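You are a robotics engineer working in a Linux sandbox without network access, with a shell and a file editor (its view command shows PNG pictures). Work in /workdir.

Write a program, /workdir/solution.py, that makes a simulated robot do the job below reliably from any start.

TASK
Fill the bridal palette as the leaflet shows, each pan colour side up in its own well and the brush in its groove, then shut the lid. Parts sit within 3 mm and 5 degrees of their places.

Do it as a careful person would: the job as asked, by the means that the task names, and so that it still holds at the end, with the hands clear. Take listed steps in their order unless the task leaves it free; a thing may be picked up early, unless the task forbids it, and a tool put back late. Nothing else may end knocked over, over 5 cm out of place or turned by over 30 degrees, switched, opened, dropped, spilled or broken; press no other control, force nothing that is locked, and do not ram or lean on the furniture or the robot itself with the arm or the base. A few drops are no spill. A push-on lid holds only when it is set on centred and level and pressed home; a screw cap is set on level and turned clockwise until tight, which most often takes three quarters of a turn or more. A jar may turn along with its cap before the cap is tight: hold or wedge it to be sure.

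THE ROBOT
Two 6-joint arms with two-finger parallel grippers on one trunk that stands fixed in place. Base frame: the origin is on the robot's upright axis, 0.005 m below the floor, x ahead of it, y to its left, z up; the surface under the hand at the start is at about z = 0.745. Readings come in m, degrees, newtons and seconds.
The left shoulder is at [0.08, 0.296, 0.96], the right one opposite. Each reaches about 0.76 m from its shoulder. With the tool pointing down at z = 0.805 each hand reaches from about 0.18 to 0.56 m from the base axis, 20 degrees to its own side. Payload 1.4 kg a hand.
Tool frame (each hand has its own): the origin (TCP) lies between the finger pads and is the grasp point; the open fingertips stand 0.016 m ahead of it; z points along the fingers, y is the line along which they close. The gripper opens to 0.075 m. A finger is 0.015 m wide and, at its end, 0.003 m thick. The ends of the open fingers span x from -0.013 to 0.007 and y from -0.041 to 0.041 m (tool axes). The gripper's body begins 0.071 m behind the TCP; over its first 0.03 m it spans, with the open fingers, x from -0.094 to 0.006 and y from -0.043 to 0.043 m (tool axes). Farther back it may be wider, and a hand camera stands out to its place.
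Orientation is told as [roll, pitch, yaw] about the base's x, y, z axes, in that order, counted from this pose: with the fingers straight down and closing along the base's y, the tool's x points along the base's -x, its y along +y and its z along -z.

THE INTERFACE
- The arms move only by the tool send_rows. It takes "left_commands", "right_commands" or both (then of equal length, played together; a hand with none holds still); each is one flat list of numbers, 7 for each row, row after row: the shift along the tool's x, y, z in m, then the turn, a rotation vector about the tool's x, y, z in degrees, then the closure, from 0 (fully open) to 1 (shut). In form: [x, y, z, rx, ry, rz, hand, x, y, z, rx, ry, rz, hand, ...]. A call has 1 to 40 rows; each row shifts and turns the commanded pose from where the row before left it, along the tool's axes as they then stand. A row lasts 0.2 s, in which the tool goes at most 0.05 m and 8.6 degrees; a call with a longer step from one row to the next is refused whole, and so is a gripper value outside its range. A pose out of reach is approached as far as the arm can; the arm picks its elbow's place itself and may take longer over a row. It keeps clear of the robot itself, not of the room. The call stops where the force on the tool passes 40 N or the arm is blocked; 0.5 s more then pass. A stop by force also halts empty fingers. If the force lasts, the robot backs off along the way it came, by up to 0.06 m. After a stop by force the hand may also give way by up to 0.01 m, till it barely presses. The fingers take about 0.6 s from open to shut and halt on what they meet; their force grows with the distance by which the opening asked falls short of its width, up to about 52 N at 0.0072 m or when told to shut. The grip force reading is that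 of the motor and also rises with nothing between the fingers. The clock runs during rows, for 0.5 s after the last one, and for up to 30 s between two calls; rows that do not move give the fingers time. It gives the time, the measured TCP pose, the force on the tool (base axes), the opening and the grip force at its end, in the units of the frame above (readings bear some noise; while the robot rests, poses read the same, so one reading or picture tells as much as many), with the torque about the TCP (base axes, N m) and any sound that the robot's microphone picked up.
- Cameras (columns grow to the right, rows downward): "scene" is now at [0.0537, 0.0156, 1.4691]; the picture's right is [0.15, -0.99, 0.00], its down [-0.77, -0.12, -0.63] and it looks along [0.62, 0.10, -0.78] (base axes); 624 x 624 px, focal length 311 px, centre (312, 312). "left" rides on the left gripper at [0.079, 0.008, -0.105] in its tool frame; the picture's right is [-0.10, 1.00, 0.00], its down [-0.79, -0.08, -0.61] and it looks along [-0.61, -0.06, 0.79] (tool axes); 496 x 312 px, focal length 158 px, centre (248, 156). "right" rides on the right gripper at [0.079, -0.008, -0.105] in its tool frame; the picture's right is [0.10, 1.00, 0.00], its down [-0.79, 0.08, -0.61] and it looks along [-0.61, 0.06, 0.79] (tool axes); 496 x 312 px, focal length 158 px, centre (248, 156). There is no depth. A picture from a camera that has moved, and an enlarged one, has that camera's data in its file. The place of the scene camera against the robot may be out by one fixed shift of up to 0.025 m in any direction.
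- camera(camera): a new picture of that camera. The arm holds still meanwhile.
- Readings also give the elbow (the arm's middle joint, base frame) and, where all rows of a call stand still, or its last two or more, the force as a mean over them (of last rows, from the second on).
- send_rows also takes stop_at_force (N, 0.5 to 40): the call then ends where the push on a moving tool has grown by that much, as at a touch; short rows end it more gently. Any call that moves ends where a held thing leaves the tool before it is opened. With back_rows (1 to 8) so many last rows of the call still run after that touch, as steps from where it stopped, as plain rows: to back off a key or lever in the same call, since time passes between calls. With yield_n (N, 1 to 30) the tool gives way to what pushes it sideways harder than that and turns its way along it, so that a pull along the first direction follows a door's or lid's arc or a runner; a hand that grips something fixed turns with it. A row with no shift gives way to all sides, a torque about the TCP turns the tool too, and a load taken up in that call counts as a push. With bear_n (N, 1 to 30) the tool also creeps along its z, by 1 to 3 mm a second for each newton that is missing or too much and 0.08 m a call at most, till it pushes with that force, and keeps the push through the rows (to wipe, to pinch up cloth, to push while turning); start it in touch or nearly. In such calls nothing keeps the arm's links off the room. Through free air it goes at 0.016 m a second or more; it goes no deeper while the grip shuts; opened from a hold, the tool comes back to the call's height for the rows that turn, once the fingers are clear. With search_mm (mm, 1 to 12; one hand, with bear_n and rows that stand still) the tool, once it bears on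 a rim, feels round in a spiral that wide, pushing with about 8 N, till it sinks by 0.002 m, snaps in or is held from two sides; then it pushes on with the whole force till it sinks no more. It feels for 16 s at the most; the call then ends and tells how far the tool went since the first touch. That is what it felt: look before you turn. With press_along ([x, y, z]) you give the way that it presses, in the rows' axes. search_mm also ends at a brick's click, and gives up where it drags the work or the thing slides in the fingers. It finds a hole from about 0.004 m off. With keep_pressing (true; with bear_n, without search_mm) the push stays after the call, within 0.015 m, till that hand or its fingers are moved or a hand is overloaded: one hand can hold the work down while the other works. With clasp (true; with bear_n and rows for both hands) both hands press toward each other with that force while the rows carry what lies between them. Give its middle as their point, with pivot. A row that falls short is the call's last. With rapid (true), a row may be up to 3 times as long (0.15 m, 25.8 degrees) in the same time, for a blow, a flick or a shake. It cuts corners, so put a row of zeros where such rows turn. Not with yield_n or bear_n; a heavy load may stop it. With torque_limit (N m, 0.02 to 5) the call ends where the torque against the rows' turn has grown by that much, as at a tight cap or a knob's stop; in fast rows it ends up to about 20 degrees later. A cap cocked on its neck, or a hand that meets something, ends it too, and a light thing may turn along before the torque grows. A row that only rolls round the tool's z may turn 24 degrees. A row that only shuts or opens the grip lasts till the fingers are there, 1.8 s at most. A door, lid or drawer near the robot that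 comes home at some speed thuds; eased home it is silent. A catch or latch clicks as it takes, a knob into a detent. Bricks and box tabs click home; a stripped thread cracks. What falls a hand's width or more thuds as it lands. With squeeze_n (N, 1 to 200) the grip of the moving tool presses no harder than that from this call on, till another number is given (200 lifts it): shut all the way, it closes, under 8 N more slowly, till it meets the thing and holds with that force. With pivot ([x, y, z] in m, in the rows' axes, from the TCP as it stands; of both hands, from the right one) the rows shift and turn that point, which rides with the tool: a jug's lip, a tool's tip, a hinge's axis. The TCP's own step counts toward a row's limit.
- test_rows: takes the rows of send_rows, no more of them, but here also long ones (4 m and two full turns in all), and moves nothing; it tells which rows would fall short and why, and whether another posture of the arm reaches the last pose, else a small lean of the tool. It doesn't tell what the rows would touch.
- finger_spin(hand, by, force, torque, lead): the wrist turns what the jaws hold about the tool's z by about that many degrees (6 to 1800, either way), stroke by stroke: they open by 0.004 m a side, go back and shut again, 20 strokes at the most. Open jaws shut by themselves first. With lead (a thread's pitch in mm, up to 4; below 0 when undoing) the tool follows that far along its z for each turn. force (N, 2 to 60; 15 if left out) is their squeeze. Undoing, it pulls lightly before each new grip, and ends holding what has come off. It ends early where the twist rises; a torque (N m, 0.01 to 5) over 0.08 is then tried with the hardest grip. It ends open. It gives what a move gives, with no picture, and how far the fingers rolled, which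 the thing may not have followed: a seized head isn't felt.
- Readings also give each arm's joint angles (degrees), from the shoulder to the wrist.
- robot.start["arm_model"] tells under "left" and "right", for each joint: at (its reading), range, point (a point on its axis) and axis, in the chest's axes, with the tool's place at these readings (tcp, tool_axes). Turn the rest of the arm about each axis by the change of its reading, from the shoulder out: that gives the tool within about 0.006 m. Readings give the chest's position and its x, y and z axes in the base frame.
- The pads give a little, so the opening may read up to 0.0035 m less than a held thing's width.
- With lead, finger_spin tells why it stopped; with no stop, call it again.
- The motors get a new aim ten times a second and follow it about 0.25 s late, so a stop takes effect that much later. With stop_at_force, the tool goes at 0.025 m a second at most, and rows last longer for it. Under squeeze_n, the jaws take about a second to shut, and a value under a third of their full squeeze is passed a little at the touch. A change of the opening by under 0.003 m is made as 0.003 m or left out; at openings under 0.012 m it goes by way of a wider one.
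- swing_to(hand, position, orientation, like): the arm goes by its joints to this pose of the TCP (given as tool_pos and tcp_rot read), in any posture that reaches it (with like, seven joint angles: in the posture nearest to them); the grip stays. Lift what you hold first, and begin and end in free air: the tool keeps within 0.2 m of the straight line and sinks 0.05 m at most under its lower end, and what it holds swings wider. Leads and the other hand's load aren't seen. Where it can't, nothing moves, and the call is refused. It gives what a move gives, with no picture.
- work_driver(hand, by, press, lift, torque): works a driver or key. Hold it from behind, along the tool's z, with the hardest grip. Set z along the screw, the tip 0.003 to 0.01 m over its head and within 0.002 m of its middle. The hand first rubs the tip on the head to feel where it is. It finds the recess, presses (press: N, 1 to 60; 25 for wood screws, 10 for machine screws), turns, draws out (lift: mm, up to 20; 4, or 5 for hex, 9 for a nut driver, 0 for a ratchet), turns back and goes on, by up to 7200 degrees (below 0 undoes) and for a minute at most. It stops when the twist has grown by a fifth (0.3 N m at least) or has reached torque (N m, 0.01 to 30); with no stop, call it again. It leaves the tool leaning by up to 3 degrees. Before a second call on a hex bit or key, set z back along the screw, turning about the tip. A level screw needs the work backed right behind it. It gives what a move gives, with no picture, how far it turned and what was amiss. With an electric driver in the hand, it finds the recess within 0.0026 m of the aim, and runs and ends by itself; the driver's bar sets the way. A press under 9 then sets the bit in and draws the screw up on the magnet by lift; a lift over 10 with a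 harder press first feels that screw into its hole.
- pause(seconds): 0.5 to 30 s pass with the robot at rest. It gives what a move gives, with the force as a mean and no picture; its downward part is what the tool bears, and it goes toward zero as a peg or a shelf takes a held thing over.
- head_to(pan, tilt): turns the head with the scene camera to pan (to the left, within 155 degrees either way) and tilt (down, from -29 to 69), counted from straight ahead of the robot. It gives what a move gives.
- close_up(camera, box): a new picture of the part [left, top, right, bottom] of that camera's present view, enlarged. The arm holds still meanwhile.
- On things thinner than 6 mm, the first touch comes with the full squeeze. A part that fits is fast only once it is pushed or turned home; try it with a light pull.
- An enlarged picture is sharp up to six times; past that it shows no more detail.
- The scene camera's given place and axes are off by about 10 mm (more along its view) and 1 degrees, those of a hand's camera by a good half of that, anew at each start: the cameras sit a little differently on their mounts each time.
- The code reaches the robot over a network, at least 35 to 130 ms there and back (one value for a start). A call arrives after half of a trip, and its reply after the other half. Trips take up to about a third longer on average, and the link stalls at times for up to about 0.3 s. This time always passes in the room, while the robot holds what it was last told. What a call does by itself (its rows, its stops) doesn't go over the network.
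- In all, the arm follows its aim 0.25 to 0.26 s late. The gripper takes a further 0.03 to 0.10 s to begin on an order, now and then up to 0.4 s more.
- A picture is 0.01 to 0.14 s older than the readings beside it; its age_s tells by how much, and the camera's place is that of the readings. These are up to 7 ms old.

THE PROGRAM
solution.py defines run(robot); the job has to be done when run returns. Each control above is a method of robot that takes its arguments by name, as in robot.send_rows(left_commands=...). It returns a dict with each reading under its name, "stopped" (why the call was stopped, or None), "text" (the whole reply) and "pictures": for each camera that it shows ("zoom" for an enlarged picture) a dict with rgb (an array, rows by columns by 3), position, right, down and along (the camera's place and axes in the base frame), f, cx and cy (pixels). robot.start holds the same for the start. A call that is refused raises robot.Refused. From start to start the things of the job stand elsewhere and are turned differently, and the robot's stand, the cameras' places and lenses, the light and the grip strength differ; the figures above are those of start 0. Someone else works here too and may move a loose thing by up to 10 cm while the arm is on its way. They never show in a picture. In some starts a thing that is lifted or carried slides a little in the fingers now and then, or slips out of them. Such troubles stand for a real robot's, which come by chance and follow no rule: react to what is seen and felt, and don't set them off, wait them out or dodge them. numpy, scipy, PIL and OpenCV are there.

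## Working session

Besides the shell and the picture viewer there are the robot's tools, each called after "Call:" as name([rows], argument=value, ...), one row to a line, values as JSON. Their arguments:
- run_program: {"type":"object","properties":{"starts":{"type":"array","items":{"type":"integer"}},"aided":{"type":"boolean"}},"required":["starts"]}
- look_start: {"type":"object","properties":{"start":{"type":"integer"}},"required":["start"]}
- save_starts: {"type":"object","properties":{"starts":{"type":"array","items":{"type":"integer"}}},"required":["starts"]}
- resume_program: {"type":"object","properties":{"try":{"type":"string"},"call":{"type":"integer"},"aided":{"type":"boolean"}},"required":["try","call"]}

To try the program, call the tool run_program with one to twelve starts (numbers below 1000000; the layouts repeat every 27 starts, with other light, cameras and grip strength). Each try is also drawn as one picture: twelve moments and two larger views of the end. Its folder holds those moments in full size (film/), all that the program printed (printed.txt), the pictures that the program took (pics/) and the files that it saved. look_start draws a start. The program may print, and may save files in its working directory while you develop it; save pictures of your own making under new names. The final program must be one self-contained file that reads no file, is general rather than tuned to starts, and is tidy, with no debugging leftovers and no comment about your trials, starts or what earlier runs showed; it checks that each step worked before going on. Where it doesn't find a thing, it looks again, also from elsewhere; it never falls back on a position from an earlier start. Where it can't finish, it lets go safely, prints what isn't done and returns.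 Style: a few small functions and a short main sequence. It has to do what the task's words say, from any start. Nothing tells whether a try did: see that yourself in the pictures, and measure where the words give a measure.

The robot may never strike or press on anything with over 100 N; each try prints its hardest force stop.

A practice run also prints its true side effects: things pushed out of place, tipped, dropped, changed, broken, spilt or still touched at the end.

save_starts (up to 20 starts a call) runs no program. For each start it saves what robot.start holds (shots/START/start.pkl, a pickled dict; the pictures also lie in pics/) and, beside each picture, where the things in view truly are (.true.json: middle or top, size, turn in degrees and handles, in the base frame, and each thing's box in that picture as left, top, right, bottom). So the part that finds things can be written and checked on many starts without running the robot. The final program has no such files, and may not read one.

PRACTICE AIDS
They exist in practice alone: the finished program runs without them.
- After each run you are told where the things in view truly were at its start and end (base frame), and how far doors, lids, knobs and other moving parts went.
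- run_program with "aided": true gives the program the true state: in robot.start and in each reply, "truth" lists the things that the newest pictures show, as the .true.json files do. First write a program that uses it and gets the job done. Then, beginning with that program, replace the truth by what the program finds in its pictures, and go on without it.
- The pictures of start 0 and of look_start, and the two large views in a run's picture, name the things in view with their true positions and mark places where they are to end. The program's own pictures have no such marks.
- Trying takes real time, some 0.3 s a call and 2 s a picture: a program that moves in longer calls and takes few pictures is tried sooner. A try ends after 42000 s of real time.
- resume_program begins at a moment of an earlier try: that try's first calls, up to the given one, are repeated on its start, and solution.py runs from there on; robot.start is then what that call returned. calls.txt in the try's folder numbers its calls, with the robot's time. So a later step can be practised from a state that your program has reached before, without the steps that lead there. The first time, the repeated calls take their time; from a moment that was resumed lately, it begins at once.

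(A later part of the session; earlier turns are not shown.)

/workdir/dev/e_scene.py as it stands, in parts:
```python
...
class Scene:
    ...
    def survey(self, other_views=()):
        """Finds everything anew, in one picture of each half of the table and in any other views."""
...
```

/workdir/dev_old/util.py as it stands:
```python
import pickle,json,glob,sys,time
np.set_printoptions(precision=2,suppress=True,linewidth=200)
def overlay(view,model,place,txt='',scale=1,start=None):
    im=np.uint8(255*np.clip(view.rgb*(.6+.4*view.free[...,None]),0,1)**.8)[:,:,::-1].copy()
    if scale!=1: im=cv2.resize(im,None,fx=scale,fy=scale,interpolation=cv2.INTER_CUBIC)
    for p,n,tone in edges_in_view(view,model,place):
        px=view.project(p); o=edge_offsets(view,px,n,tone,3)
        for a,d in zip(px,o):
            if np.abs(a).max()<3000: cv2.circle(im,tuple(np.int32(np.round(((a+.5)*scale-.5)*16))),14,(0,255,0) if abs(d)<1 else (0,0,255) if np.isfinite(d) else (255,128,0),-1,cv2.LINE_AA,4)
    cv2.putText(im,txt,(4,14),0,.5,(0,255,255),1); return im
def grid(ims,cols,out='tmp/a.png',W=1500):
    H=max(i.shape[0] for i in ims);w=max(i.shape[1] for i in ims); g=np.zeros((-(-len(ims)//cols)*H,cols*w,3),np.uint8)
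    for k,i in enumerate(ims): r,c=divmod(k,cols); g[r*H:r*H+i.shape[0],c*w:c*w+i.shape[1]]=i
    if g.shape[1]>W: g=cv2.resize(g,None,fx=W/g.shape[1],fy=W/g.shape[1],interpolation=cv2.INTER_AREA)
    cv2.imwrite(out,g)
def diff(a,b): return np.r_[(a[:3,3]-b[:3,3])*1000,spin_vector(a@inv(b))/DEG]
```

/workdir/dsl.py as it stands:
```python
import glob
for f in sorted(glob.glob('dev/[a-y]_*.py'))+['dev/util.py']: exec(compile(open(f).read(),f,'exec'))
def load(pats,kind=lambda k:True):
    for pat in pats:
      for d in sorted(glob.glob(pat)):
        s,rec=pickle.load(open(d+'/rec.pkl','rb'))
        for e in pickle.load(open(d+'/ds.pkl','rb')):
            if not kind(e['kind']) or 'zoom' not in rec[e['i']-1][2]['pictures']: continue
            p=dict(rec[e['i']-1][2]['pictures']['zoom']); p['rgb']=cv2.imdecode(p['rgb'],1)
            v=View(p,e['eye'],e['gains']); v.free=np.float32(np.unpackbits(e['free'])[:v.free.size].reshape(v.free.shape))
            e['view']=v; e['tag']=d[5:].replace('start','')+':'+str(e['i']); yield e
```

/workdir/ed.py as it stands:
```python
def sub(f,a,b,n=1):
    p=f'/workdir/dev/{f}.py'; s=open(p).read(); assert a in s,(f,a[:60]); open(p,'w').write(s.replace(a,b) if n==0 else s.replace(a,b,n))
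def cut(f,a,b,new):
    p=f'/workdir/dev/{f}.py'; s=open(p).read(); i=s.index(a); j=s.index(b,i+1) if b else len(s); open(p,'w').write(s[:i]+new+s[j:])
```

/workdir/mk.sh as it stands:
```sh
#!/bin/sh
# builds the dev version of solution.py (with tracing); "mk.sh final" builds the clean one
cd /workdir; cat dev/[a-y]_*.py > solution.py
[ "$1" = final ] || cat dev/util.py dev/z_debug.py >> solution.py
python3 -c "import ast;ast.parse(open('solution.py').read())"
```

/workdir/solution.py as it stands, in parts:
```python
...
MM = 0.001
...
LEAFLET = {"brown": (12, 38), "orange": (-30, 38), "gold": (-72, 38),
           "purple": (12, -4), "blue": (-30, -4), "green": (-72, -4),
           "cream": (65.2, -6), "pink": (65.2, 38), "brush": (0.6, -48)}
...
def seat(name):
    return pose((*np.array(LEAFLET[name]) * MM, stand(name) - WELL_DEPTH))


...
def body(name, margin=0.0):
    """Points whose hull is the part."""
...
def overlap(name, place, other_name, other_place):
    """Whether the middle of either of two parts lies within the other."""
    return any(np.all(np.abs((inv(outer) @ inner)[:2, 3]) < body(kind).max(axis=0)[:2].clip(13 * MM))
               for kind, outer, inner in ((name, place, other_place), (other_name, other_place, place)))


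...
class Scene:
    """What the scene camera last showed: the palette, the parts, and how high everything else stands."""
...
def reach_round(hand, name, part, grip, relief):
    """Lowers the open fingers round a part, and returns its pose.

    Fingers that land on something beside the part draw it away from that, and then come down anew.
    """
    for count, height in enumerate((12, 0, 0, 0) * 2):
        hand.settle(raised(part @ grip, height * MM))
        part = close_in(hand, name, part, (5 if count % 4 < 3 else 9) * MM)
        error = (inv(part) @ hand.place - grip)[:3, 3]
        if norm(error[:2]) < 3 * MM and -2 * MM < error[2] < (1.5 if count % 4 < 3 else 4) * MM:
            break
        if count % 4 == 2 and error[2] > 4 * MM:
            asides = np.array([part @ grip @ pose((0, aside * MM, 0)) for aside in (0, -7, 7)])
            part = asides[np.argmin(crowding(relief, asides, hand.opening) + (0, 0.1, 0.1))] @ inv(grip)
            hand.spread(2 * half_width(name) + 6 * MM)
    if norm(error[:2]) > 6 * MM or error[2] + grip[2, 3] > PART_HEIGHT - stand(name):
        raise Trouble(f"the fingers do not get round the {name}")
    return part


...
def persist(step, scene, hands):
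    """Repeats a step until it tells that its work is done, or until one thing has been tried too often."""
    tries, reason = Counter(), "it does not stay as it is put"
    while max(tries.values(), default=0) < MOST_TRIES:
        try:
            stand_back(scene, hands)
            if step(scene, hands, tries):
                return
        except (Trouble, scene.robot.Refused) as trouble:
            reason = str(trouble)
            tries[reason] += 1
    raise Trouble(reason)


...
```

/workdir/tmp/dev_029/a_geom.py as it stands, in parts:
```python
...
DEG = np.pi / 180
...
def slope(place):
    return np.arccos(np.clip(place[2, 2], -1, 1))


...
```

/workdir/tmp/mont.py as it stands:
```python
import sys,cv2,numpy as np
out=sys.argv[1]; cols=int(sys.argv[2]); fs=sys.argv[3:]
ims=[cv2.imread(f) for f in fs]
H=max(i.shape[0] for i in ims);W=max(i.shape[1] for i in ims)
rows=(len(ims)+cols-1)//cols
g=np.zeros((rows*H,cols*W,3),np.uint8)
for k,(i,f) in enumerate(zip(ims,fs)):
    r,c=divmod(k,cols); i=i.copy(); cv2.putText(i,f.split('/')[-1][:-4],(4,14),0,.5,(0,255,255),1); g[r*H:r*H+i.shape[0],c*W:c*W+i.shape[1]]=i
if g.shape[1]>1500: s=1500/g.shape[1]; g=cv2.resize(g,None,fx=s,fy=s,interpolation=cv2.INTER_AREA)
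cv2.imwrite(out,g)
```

```bash
cd /workdir; ./mk.sh; cat >> solution.py <<'EOF'
_si=Scene.__init__
def _i(s,r): _si(s,r); s.filled={n:seat(n) for n in list(LEAFLET)[:7]}
Scene.__init__=_i
_r2=run
def run(robot):
    robot.start['pictures']={c:robot.camera(camera=c)['pictures'][c] for c in('scene','left','right')}
    _r2(robot)
def shut_lid(*a): return True
EOF
sed -n 345,356p runs/031_start546/calls.txt | cut -c1-140
```

```text
345 464.9 s send_rows
346 467.1 s send_rows
347 467.1 s close_up
348 467.3 s close_up
349 471.5 s send_rows
350 472.4 s swing_to
351 472.5 s close_up
352 472.6 s close_up
353 473.4 s close_up
354 479.8 s send_rows
355 479.9 s close_up
356 481.9 s send_rows
```

Call:
resume_program(try="031_start546", call=350, aided=true)

```text
start 546: the program ran to its end; ended at 637 s after 128 calls; force stops 0; side effects: none; picture: runs/034_start546/film.png
truly, at the start (base frame, m): bridal palette middle [0.547, -0.046, 0.75], turned 3.0 degrees; eyeshadow pan middle [0.651, -0.274, 0.756], turned -143.0 degrees; eyeshadow pan middle [0.528, 0.149, 0.756], turned 14.0 degrees; eyeshadow pan middle [0.558, -0.21, 0.756], turned 5.0 degrees; eyeshadow pan middle [0.483, 0.095, 0.756], turned 176.0 degrees; eyeshadow pan middle [0.563, 0.208, 0.756], turned 104.0 degrees; eyeshadow pan middle [0.459, 0.162, 0.756], turned -77.0 degrees; highlighter pan middle [0.582, -0.292, 0.756], turned 35.0 degrees; eyeshadow brush middle [0.418, -0.199, 0.748], turned 32.0 degrees; brush board middle [0.566, -0.292, 0.752], turned -85.0 degrees
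truly, at the end (base frame, m): bridal palette middle [0.372, -0.056, 0.75], turned -90.0 degrees; eyeshadow pan middle [0.411, 0.015, 0.758], turned -92.0 degrees; eyeshadow pan middle [0.41, -0.026, 0.758], turned -3.0 degrees; eyeshadow pan middle [0.41, -0.069, 0.758], turned 4.0 degrees; eyeshadow pan middle [0.368, 0.016, 0.758], turned -179.0 degrees; eyeshadow pan middle [0.368, -0.027, 0.758], turned 67.0 degrees; eyeshadow pan middle [0.368, -0.068, 0.758], turned -82.0 degrees; blusher pan middle [0.41, -0.121, 0.758], turned 179.0 degrees; highlighter pan middle [0.365, -0.122, 0.758], turned 0.0 degrees; eyeshadow brush middle [0.324, -0.055, 0.757], turned -91.0 degrees; brush board middle [0.566, -0.292, 0.752], turned -85.0 degrees
truly, parts that move: palette lid turns from 0 (shut) to 135 (open) degrees: 135 at the start, 135 to 135 on the way, 135 at the end
The palette is filled and its lid is shut.
```

```bash
cd /workdir; cut -c1-190 runs/034_start546/trace.txt | head -60; ls runs/034_start546 | head -50; sed -n 350,436p runs/031_start546/calls.txt | awk '{printf "%s:%s ",$1,$4}'
```

```text
[5] mount left [-3.59  4.62 10.29]
[10] mount right [-1.25 -2.79 -0.14]
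[17] survey pal [0.368, -0.057, 0.768] -90.56 missing [] filled 7 [('cream', [0.1, 0.1], 0)] None
[17] PART pink
[17]   travel left [0.62, 0.113, 0.837] yaw 4 lean 31 strain 0.99
[19]    part q 0.99 corr [11.1 -3.7 -5.9  0.3  1.6 -0.9] tilt 2.4 tip [-13.06   2.79  75.09]
[21]    part q 0.96 corr [-2.1  0.6  0.1 -0.  -0.5  0. ] tilt 2.9 tip [-0.04  1.4  25.69]
[25]    part q 0.82 corr [-1.  -1.4  2.4 -0.  -0.2 -0.1] tilt 3.0 tip [0.49 0.08 9.08]
[29]    part q 0.97 corr [-0.4 -0.2 -0.4 -0.  -0.2 -0.1] tilt 3.2 tip [-5.69  0.83 -8.7 ]
[33]    part q 0.93 corr [ 0.6  3.2  0.1 -0.   0.1  0.5] tilt 3.1 tip [-7.44  0.75 -9.89]
[37]    part q 0.96 corr [ 0.4  0.  -0.1 -0.1  0.  -0.1] tilt 3.1 tip [-2.5  -1.23 -1.99]
[41]    part q 0.83 corr [-0.3 -2.8 -0.8  0.  -0.1  0.1] tilt 3.2 tip [-2.77  0.11 -1.94]
[41]    hold 35.00 [-3.38 -0.25 -0.1 ] seat [-235.8  215.4   20.8] tilt 3.2 yaw 3.8 TRUE  [  0.8 -44.    0. ] 0
[41]  lay_in
[41]   travel left [0.406, -0.12, 0.817] yaw -91 lean 30 strain 0.18
[43]    pal q 0.77 corr [ 5.4 12.9  3.2  2.1  3.1  1.1] seat [-14.8   3.9  46.8] tilt 4.5 yaw 2.1 TRUE  [  0.8 -44.    0. ] 0
[45]    part q 0.89 corr [ 0.  -0.3 -0.2 -0.1  0.5  0.1] tilt 1.1 tip [ 0.2   3.22 -1.55]
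[45]    hold 35.00 [-3.57 -0.19  0.26] seat [-1.3 -0.7 19.3] tilt 1.1 yaw 0.2 TRUE  [-2.2 -1.  16. ] 1
[46]    pal q 0.93 corr [ 0.   1.2 -2.5 -0.5  0.2 -0.2] seat [-2.5 -0.7 16.8] tilt 1.2 yaw 0.0 TRUE  [-2.2 -1.  17. ] 1
[48]    pal q 0.96 corr [ 0.6 -0.   1.3 -0.1 -0.1 -0.6] seat [-1.8  1.6 15.6] tilt 11.2 yaw -0.9 TRUE  [-2.2  2.  15. ] 12
[50]    pal q 0.98 corr [ 0.1  0.1  0.4  0.1 -0.  -0.1] seat [-2.7  1.3  6. ] tilt 11.4 yaw -0.8 TRUE  [-3.2  2.   6. ] 13
[54]    let_go moved [ 2.8  2.2 47.8  0.2 -0.2  0.3] 40.00 TRUE pink [-3.2  2.   6. ] 13
[55]    pal q 0.74 corr [-1.5 -0.3 -2.1  0.2 -0.5  0.3] 
[56]    part q 1.00 corr [ 0.9  1.2 -1.1 -0.7 -0.2 -0.4] tilt 0.7 tip [-2.4   1.64 49.96]
[61] survey pal [0.368, -0.057, 0.768] -90.78 missing [] filled 8 [('pink', [-0.3, 0.5], 0)] TRUE pink [-0.2 -0.   0. ] 0
[61] PART brush
[61]   travel right [0.408, -0.207, 0.825] yaw 32 lean 21 strain 0.03
[63]    part q 0.94 corr [11.5 31.5 -3.9  4.6 -7.   2.6] tilt 8.4 tip [-19.03 -33.72  70.15]
[65]    part q 0.94 corr [-6.6 -1.7  4.8 -2.1  3.1  0.2] tilt 4.7 tip [-5.66 -4.4  15.19]
[67]    part q 0.93 corr [-0.7 -0.  -1.1  0.1 -0.1  0.1] tilt 4.8 tip [-7.46 -6.29  8.43]
[70]    part q 0.96 corr [-1.1  0.4 -0.4 -0.3  0.3  0.1] tilt 4.3 tip [-8.27 -7.12 -2.98]
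[74]    part q 0.96 corr [ 3.   0.  -1.4  1.5 -2.2 -0.4] tilt 7.1 tip [-10.68  -8.29  -0.43]
[74]    hold 11.10 [-12.85   0.85   4.14] seat [142.9 102.8  14.3] tilt 7.1 yaw 35.0 TRUE  [142.4  96.   14. ] 147
[74]  put_down
[74]   travel right [0.3, 0.08, 0.781] yaw 40 lean 13 strain 0.27
[79]    let_go moved [-0.3 -1.6 48.2 -0.5  0.1  0.1] 23.00 TRUE brush [142.4  96.   14. ] 147
[84] survey pal [0.368, -0.057, 0.768] -90.77 missing [] filled 8 [('pink', [-0.3, 0.5], 0)] TRUE brush [-133.6   -5.   -10. ] 129
[84] PART brush
[84]   travel left [0.308, 0.07, 0.825] yaw 38 lean 9 strain 0.42
[86]    part q 0.96 corr [ 1.5  1.1 -6.8 -2.2  2.8  0.4] tilt 3.5 tip [-13.87  -8.57  71.5 ]
[88]    part q 0.90 corr [-0.1  3.8  0.6  0.   0.   0.4] tilt 3.5 tip [-10.55 -11.24  23.53]
[92]    part q 0.97 corr [-2.9 -0.6  1.5  1.4 -1.7 -0. ] tilt 1.3 tip [-6.89 -6.43  8.66]
[96]    part q 0.94 corr [ 0.8  0.2 -0.9  0.2 -0.2 -0.1] tilt 1.0 tip [-9.58 -5.66 -1.07]
[100]    part q 0.93 corr [-0.3  0.1 -0.4  0.  -0.  -0. ] tilt 1.0 tip [-9.58 -5.63 -1.13]
[104]    part q 0.96 corr [ 0.1  0.1  0.1 -0.1  0.2 -0.1] tilt 1.2 tip [-9.61 -5.69 -1.15]
[108]    part q 0.93 corr [-0.2  1.6  0.6 -0.   0.1  0.1] tilt 1.3 tip [-8.59 -6.5  -1.02]
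[108]    hold 11.10 [-10.77  -0.29   0.99] seat [-135.7   -6.1   17. ] tilt 1.3 yaw 39.4 TRUE  [-134.6   -6.    15. ] 129
[108]  lay_in
[108]   travel left [0.32, -0.047, 0.811] yaw -91 lean 12 strain 0.09
[110]    pal q 0.60 corr [ 0.9  6.2 -2.1  0.1  0.3 -0.4] seat [-6.4  0.7 42. ] tilt 0.4 yaw -0.3 TRUE  [-7.6  0.  41. ] 125
[112]    part q 0.96 corr [-0.2 -0.5 -0.5 -0.6  0.  -0. ] tilt 0.5 tip [ 0.67 11.26 -0.7 ]
[112]    hold 11.10 [-11.18  -0.47   1.61] seat [ 0.2  0.8 22. ] tilt 0.5 yaw -0.3 TRUE  [-1.6  1.  22. ] 125
[113]    pal q 0.72 corr [-0.5 -0.2 -0.8 -0.  -0.9 -0.2] seat [ 0.4  0.3 21.3] tilt 0.9 yaw -0.5 TRUE  [-1.6  1.  22. ] 125
[116]    pal q 0.70 corr [-0.1  0.1 -0.5 -0.1 -0.1 -0.1] seat [1.8 0.1 7.5] tilt 0.2 yaw -0.3 TRUE  [0.4 1.  8. ] 125
[120]    let_go moved [-0.5 -0.  49.8  0.   0.  -0.1] 16.00 TRUE brush [0.4 1.  8. ] 125
[125] survey pal [0.368, -0.057, 0.768] -90.78 missing [] filled 9 [('brush', [-0.8, -0.0], 0)] TRUE brush [-1.6  0.  -1. ] 135
calls.txt
d017_map.jpg
d019_pink.jpg
d021_pink.jpg
d025_pink.jpg
d029_pink.jpg
d033_pink.jpg
d037_pink.jpg
d041_pink.jpg
d043_pal.jpg
d045_pink.jpg
d046_pal.jpg
d048_pal.jpg
d050_pal.jpg
d055_pal.jpg
d056_pink.jpg
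d061_map.jpg
d063_brush.jpg
d065_brush.jpg
d067_brush.jpg
d070_brush.jpg
d074_brush.jpg
d084_map.jpg
d086_brush.jpg
d088_brush.jpg
d092_brush.jpg
d096_brush.jpg
d100_brush.jpg
d104_brush.jpg
d108_brush.jpg
d110_pal.jpg
d112_brush.jpg
d113_pal.jpg
d116_pal.jpg
d125_map.jpg
ds.pkl
film
film.png
pics
printed.txt
rec.pkl
se.pkl
solution.py
trace.txt
350:swing_to 351:close_up 352:close_up 353:close_up 354:send_rows 355:close_up 356:send_rows 357:close_up 358:send_rows 359:send_rows 360:send_rows 361:close_up 362:send_rows 363:send_rows 364:send_rows 365:close_up 366:send_rows 367:send_rows 368:send_rows 369:close_up 370:send_rows 371:send_rows 372:send_rows 373:close_up 374:send_rows 375:send_rows 376:send_rows 377:close_up 378:send_rows 379:send_rows 380:send_rows 381:close_up 382:send_rows 383:send_rows 384:send_rows 385:close_up 386:send_rows 387:send_rows 388:send_rows 389:close_up 390:send_rows 391:swing_to 392:close_up 393:close_up 394:close_up 395:send_rows 396:close_up 397:send_rows 398:close_up 399:send_rows 400:send_rows 401:send_rows 402:close_up 403:send_rows 404:send_rows 405:send_rows 406:close_up 407:send_rows 408:send_rows 409:send_rows 410:close_up 411:send_rows 412:send_rows 413:send_rows 414:close_up 415:send_rows 416:send_rows 417:send_rows 418:close_up 419:send_rows 420:send_rows 421:send_rows 422:close_up 423:send_rows 424:send_rows 425:send_rows 426:close_up 427:send_rows 428:close_up 429:send_rows 430:send_rows 431:send_rows 432:send_rows 433:swing_to 434:close_up 435:close_up 436:close_up 
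```

```bash
cd /workdir; rm -f tmp/a.png; ls runs/031_start546/pics | grep -E '^(35|36|37|38)' | grep png | tr '\n' ' '; python3 tmp/mont.py tmp/a.png 4 $(for i in 355 357 361 365 369 373 377 381 385 389 396 398 402 406 410 414 418 422 426 428; do ls runs/031_start546/pics/${i}_*.png 2>/dev/null; done)
```

```text
350_zoom.png 353_zoom.png 355_zoom.png 359_zoom.png 361_zoom.png 365_zoom.png 369_zoom.png 372_zoom.png 374_zoom.png 375_zoom.png 378_zoom.png 381_zoom.png 383_zoom.png 388_zoom.png 389_zoom.png 
```

```bash
cd /workdir; python3 - <<'EOF'
import glob,json,re
calls=[l.split() for l in open('runs/031_start546/calls.txt')]
cu=[int(c[0]) for c in calls if c[-1]=='close_up']
ps=sorted(glob.glob('runs/031_start546/pics/*_zoom.png'))
print(len(cu),len(ps))
m=dict(zip(cu,ps))
sel=[m[i] for i in cu if 354<i<430 and i not in(392,393,394)]
print(' '.join(sel))
open('tmp/sel.txt','w').write(' '.join(sel))
EOF
rm -f tmp/a.png; python3 tmp/mont.py tmp/a.png 4 $(cat tmp/sel.txt)
```

```text
214 214
runs/031_start546/pics/397_zoom.png runs/031_start546/pics/399_zoom.png runs/031_start546/pics/403_zoom.png runs/031_start546/pics/407_zoom.png runs/031_start546/pics/411_zoom.png runs/031_start546/pics/416_zoom.png runs/031_start546/pics/420_zoom.png runs/031_start546/pics/424_zoom.png runs/031_start546/pics/428_zoom.png runs/031_start546/pics/432_zoom.png runs/031_start546/pics/440_zoom.png runs/031_start546/pics/442_zoom.png runs/031_start546/pics/446_zoom.png runs/031_start546/pics/450_zoom.png runs/031_start546/pics/454_zoom.png runs/031_start546/pics/459_zoom.png runs/031_start546/pics/463_zoom.png runs/031_start546/pics/467_zoom.png runs/031_start546/pics/471_zoom.png runs/031_start546/pics/473_zoom.png
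```

View /workdir/tmp/a.png

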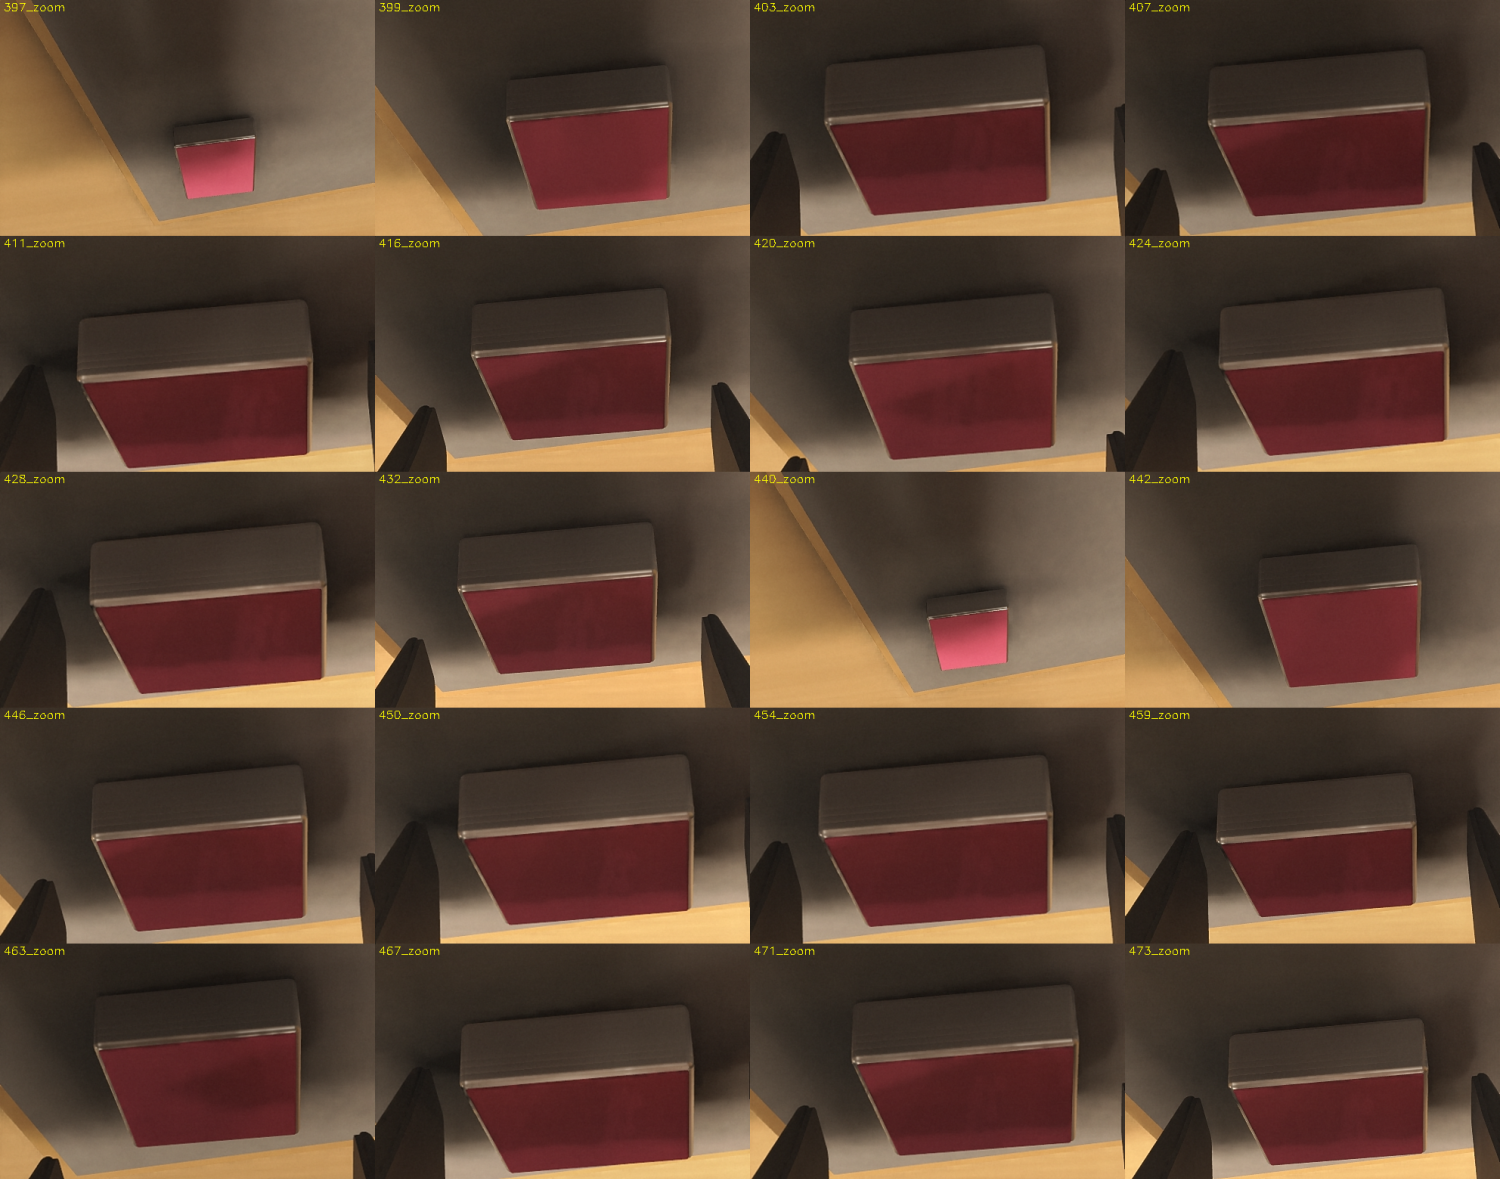

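```bash
cd /workdir; python3 - <<'EOF'
import pickle,numpy as np
np.set_printoptions(precision=2,suppress=True,linewidth=200)
S=pickle.load(open('runs/034_start546/se.pkl','rb'))
for log in S[:5]:
    for e in log: print(e['i'],'want',e['want'],'short',e['short'],'tr',e['trend'],'lead',e['lead'],'err',e['err'])
    print(e['q'])
EOF
```

```text
22 want [-0.37 -0.91  6.19 -5.67 -0.33  0.09] short [-0.06 -0.87  0.8  -0.6  -0.16  0.08] tr [-1. -1.  1. -1. -1.  1.] lead [-0.4  -2.45  1.49 -1.32 -0.8   0.63] err [-1.27  0.5  -5.13]
23 want [-0.06 -0.87  0.8  -0.6  -0.16  0.08] short [-0.05 -0.72  0.47 -0.34 -0.13  0.06] tr [-1. -1.  1. -1. -1.  1.] lead [-0.4  -2.15  0.61 -0.65 -0.76  0.61] err [-1.24  0.6  -5.02]
24 want [-0.05 -0.72  0.47 -0.34 -0.13  0.06] short [-0.05 -0.64  2.13 -1.2  -0.12  0.05] tr [-1. -1. -1.  1. -1.  1.] lead [-0.39 -1.95  0.22  0.22 -0.76  0.6 ] err [ 3.3  -1.18  4.13]
[-20.76  67.72  44.93  36.76 -13.04 -20.13]
26 want [-0.23 -0.33  3.8  -3.33 -0.19 -0.  ] short [-0.08 -0.34 -0.49  0.42 -0.16 -0.01] tr [-1.   -1.    1.   -1.   -1.    0.91] lead [-0.42 -1.91  0.17 -0.29 -0.79  0.49] err [-1.73  0.99 -5.75]
27 want [-0.08 -0.34 -0.49  0.42 -0.16 -0.01] short [ 0.   -0.14  0.82 -0.28 -0.03  0.05] tr [-1.  -1.  -1.   1.  -1.   0.2] lead [-0.35 -1.5  -0.71  0.83 -0.66  0.14] err [ 2.4  -1.07  3.  ]
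28 want [ 0.   -0.14  0.82 -0.28 -0.03  0.05] short [ 0.02 -0.19 -0.46  0.17  0.02  0.  ] tr [-1. -1.  1. -1. -1.  1.] lead [-0.33 -1.87  0.43 -0.65 -0.61  0.54] err [-2.24  0.74 -4.35]
[-21.    67.58  49.19  33.27 -13.26 -20.13]
30 want [-0.03 -0.6   0.53 -0.66  0.    0.07] short [-0.   -0.54  0.04 -0.03  0.04  0.13] tr [-1.   -1.    1.   -1.   -0.93  1.  ] lead [-0.34 -2.13  0.76 -0.76 -0.54  0.68] err [-1.63  0.66 -5.27]
31 want [-0.   -0.54  0.04 -0.03  0.04  0.13] short [ 0.06 -0.29  1.33 -0.64 -0.13 -0.03] tr [-1.   -1.   -1.    1.    0.41  1.  ] lead [-0.28 -1.73 -0.05  0.39  0.13  0.52] err [ 2.71 -2.07  3.88]
32 want [ 0.06 -0.29  1.33 -0.64 -0.13 -0.03] short [-0.25  0.01 -0.94  0.19  0.03 -0.04] tr [ 1. -1.  1. -1. -1.  1.] lead [ 0.13 -1.8   0.2  -0.77 -0.58  0.55] err [-2.99  4.11 -5.08]
[-20.78  66.97  50.66  32.42 -13.29 -20.03]
34 want [ 0.05  0.02 -1.03  0.4  -0.01 -0.19] short [-0.01 -0.06  0.83 -0.42  0.01  0.06] tr [ 1.   -0.28 -1.    1.   -1.   -1.  ] lead [ 0.34 -0.6  -0.04  0.22 -0.62 -0.5 ] err [ 2.24 -0.79  3.68]
35 want [-0.01 -0.06  0.83 -0.42  0.01  0.06] short [ 0.05 -0.11 -0.8   0.6   0.06 -0.  ] tr [ 0.74 -1.    1.   -1.   -0.63  0.8 ] lead [ 0.3  -1.94  0.66 -0.65 -0.34  0.44] err [-2.04  0.39 -4.86]
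36 want [ 0.05 -0.11 -0.8   0.6   0.06 -0.  ] short [-0.    0.08  0.3   0.03 -0.13 -0.04] tr [ 1. -1. -1.  1.  1.  1.] lead [ 0.35 -1.53 -0.47  0.62  0.51  0.53] err [ 1.74 -1.03  2.58]
[-20.72  66.91  49.33  32.78 -13.17 -20.18]
47 want [ -4.24   0.93  -1.8    1.44 -12.8    1.56] short [-0.04  0.06  0.05 -0.19 -0.03  0.33] tr [-1.  1. -1.  1. -1.  1.] lead [-0.37  1.29 -0.78  0.43 -0.65  0.89] err [-0.3   0.45  0.55]
[-52.12  56.46  64.1   34.44   6.92  40.95]
```

```bash
cd /workdir; python3 - <<'EOF'
import pickle,numpy as np,glob
np.set_printoptions(precision=2,suppress=True,linewidth=200)
R=[];L=[]
for f in glob.glob('runs/0[23][0-9]_*/se.pkl'):
    if int(f[5:8])<28: continue
    for log in pickle.load(open(f,'rb')):
        if not log: continue
        e=log[-1]; R.append((e['q'][1],e['q'][2],len(log),np.linalg.norm(log[0]['err']),np.linalg.norm(e['err']),abs(e['err'][2])))
        for k,x in enumerate(log):
            if k and abs(x['trend'][2])==1 and abs(x['want'][2]-x['short'][2])>.1: L.append((x['q'][2],x['lead'][2]*x['trend'][2],x['trend'][2],abs(x['want'][2]-x['short'][2])))
R=np.array(R);L=np.array(L)
for a,b in((30,45),(45,55),(55,65),(65,80),(80,100),(100,170)):
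    m=(R[:,1]>=a)&(R[:,1]<b); l=L[(L[:,0]>=a)&(L[:,0]<b)]
    if m.any(): print(a,b,m.sum(),'n',R[m,2].mean().round(2),'first',np.percentile(R[m,3],(50,90)),'last',np.percentile(R[m,4],(50,90)),'elbow lead +',np.percentile(l[l[:,2]>0,1],(20,50,80)) if len(l)>4 else '','-',np.percentile(l[l[:,2]<0,1],(20,50,80)) if len(l)>4 else '')
EOF
```

```text
30 45 40 n 2.45 first [3.24 6.67] last [2.06 5.44] elbow lead + [0.24 0.52 1.16] - [0.34 0.68 1.17]
45 55 89 n 2.48 first [3.07 6.25] last [1.95 5.49] elbow lead + [0.25 0.61 1.08] - [0.44 0.73 1.04]
55 65 89 n 2.03 first [2.1  3.59] last [1.31 2.68] elbow lead + [0.22 0.6  0.88] - [0.52 0.92 1.02]
65 80 124 n 2.23 first [1.96 3.9 ] last [1.47 3.58] elbow lead + [0.39 0.58 0.89] - [0.53 0.75 1.01]
80 100 220 n 1.85 first [1.45 3.22] last [1.12 3.45] elbow lead + [0.41 0.63 0.82] - [0.62 0.79 0.99]
100 170 260 n 2.2 first [2.   3.72] last [1.43 3.43] elbow lead + [0.29 0.52 0.68] - [0.54 0.72 0.92]
```

```bash
cd /workdir; python3 - <<'EOF'
from ed import *
sub('g_parts','''        if norm(error[:2]) < 3 * MM and -2 * MM < error[2] < (1.5 if count % 4 < 3 else 4) * MM:
''','''        wide, deep = (3 * MM, 2 * MM) if count < 4 else (5 * MM, 7 * MM)
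        if norm(error[:2]) < wide and -deep < error[2] < (1.5 if count % 4 < 3 else 4) * MM:
''')
sub('i_main','''        except (Trouble, scene.robot.Refused) as trouble:
            reason''','''        except (Trouble, scene.robot.Refused, ValueError) as trouble:
            reason''')
EOF
./mk.sh final; awk 'length>120' solution.py; python3 -m pyflakes solution.py 2>&1 | head; diff tmp/final_1.py solution.py; cp solution.py tmp/final_2.py; grep -n -i -E 'open\(|truth|start ?[0-9]|debug|pickle' solution.py; ls tmp/*.py | tr '\n' ' '
```

```text
python3.13: No module named pyflakes
106a107
> STEEPEST = 38 * DEG                          # no lying part leans more
749a751,756
> def overlap(name, place, other_name, other_place):
>     """Whether the middle of either of two parts lies within the other."""
>     return any(np.all(np.abs((inv(outer) @ inner)[:2, 3]) < body(kind).max(axis=0)[:2].clip(13 * MM))
>                for kind, outer, inner in ((name, place, other_place), (other_name, other_place, place)))
> 
> 
863c870,871
<         place, quality = max(fits, key=lambda result: result[1] - 0.1 * slope(result[0]))
---
>         fits = [(place, quality) for place, quality in fits if slope(place) < STEEPEST or name == "brush"]
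>         place, quality = max(fits, key=lambda result: result[1] - 0.1 * slope(result[0]), default=(guess, 0.0))
878c886
<             if merit > 1.2 and all(norm((place - other)[:2, 3]) > 15 * MM for other in self.parts.values()):
---
>             if merit > 1.2 and not any(overlap(name, place, *other) for other in self.parts.items()):
1099a1108,1109
>     if slope(seen) > STEEPEST:
>         raise Trouble(f"the {name} does not lie face up")
1126c1136,1137
<         if norm(error[:2]) < 3 * MM and -2 * MM < error[2] < (1.5 if count % 4 < 3 else 4) * MM:
---
>         wide, deep = (3 * MM, 2 * MM) if count < 4 else (5 * MM, 7 * MM)
>         if norm(error[:2]) < wide and -deep < error[2] < (1.5 if count % 4 < 3 else 4) * MM:
1474c1485
<         except (Trouble, scene.robot.Refused) as trouble:
---
>         except (Trouble, scene.robot.Refused, ValueError) as trouble:
tmp/an.py tmp/bd.py tmp/bg.py tmp/br.py tmp/br2.py tmp/br3.py tmp/bu.py tmp/c.py tmp/c_new.py tmp/c_old.py tmp/c_vision_old.py tmp/cal.py tmp/coarse.py tmp/col.py tmp/cr.py tmp/ev.py tmp/ev2.py tmp/fin.py tmp/final_1.py tmp/final_2.py tmp/fp.py tmp/fpart.py tmp/ft.py tmp/ft2.py tmp/g.py tmp/gap.py tmp/hb.py tmp/k.py tmp/kq.py tmp/last.py tmp/lids.py tmp/m.py tmp/mont.py tmp/ne.py tmp/oor.py tmp/pl.py tmp/pl2.py tmp/pl3.py tmp/pl4.py tmp/r.py tmp/reach.py tmp/rob.py tmp/se.py tmp/seat.py tmp/st.py tmp/sv.py tmp/sv2.py tmp/sv3.py tmp/sv4.py tmp/t1.py tmp/t2.py tmp/t3.py tmp/t4.py tmp/t5.py tmp/v.py 
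```

```bash
cd /workdir; python3 - <<'EOF'
from ed import *
sub('e_scene','''def overlap(name, place, other_name, other_place):
    """Whether the middle of either of two parts lies within the other."""
    return any(np.all(np.abs((inv(outer) @ inner)[:2, 3]) < body(kind).max(axis=0)[:2].clip(13 * MM))
               for kind, outer, inner in ((name, place, other_place), (other_name, other_place, place)))
''','''def covers(name, place, spot):
    """Whether a part at that place takes up the spot."""
    return np.all(np.abs((inv(place) @ spot)[:2, 3]) < body(name).max(axis=0)[:2].clip(13 * MM))
''')
sub('e_scene','''            if merit > 1.2 and not any(overlap(name, place, *other) for other in self.parts.items()):
''','''            taken = name != "brush" and any(covers(*other, place) for other in self.parts.items())
            if merit > 1.2 and not taken:
''')
EOF
./mk.sh final; awk 'length>120' solution.py; cp solution.py tmp/final_2.py; head -c 1500 tmp/sv2.py; echo; head -c 1500 tmp/sv.py
```

```text
exec(open('dsl.py').read())
# re-runs the surveys of recorded runs: weakest true merit, strongest false merit
def pic(r): p=dict(r['pictures']['zoom']); p['rgb']=cv2.imdecode(p['rgb'],1); return {'pictures':{'zoom':p}}
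for d in sys.argv[1:]:
    st,rec=pickle.load(open(d+'/rec.pkl','rb')); L=[x[2] for x in rec if x[1].get('camera')=='scene' and x[0]=='close_up']
    class R:
        start=st
        def close_up(**k): return pic(L.pop(0))
    s=Scene(R); f=s.sightings; M={}
    def g(n,*a): r=list(f(n,*a)); M[n]=sorted([x[0] for x in r]+[0,0])[::-1]; return r
    s.sightings=g; o=d[5:]
    for k in range(2):
        try: s.survey()
        except Exception: break
        o+=' |'+''.join(f' {n} {M[n][0]:.2f}/{M[n][1]:.2f}' for n in M if M[n][0]<1.9 or M[n][1]>M[n][0]-.5)
    if len(o)>18: print(o)

exec(open('dsl.py').read())
# re-runs the first survey of recorded runs
import replay
ims=[]
for d in sys.argv[1:]:
    r=replay.Replay(d); r.rec=[x for x in r.rec if x[1].get('camera')=='scene']; s=Scene(r)
    f=s.fit_on
    def fo(v,n,g,t):
        X,q=f(v,n,g,t)
        if t>.2 and n=='brush': print(n,X[:3,3],round(q,2)); c=np.int32(v.project(X[:3,3]))*3; ims.append(overlay(v,part_model(n),X,scale=3)[max(0,c[1]-150):c[1]+150,max(0,c[0]-150):c[0]+150])
        return X,q
    s.fit_on=fo; s.survey()
grid(ims,5)
```

```bash
cd /workdir; cat > tmp/sv5.py <<'EOF'
exec(open('dsl.py').read())
def pic(r): p=dict(r['pictures']['zoom']); p['rgb']=cv2.imdecode(p['rgb'],1); return {'pictures':{'zoom':p}}
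for d in sys.argv[1:]:
    st,rec=pickle.load(open(d+'/rec.pkl','rb')); L=[x[2] for x in rec if x[1].get('camera')=='scene' and x[0]=='close_up']
    T=[t for r in L[:2] for t in r.get('truth',[])]
    class R:
        start=st
        def close_up(**k): return pic(L.pop(0))
    s=Scene(R); s.survey()
    e=[min(norm(np.array(t['centre'][:2])-p[:2,3]) for t in T if t['name'].endswith('w brush' if n=='brush' else 'pan')) for n,p in s.parts.items()]
    print(d[5:],len(s.parts),round(max(e)*1000),round(max(slope(p) for p in s.parts.values())/DEG),end=' | ')
EOF
python3 tmp/sv5.py runs/029_* runs/030_* runs/032_*
```

```text
029_start100 9 19 23 | 029_start126 9 21 27 | 029_start149 9 6 6 | 029_start154 9 26 23 | 029_start168 6 4 6 | 029_start28 9 9 14 | 030_start273 9 14 7 | 030_start274 9 19 7 | 030_start275 9 11 13 | 030_start277 9 10 4 | 030_start279 9 10 13 | 030_start280 9 26 6 | 030_start281 9 25 23 | 030_start282 9 15 12 | 030_start285 9 28 5 | 030_start292 9 25 14 | 032_start541 9 22 8 | 032_start546 6 5 6 | 032_start560 9 25 6 | 
```

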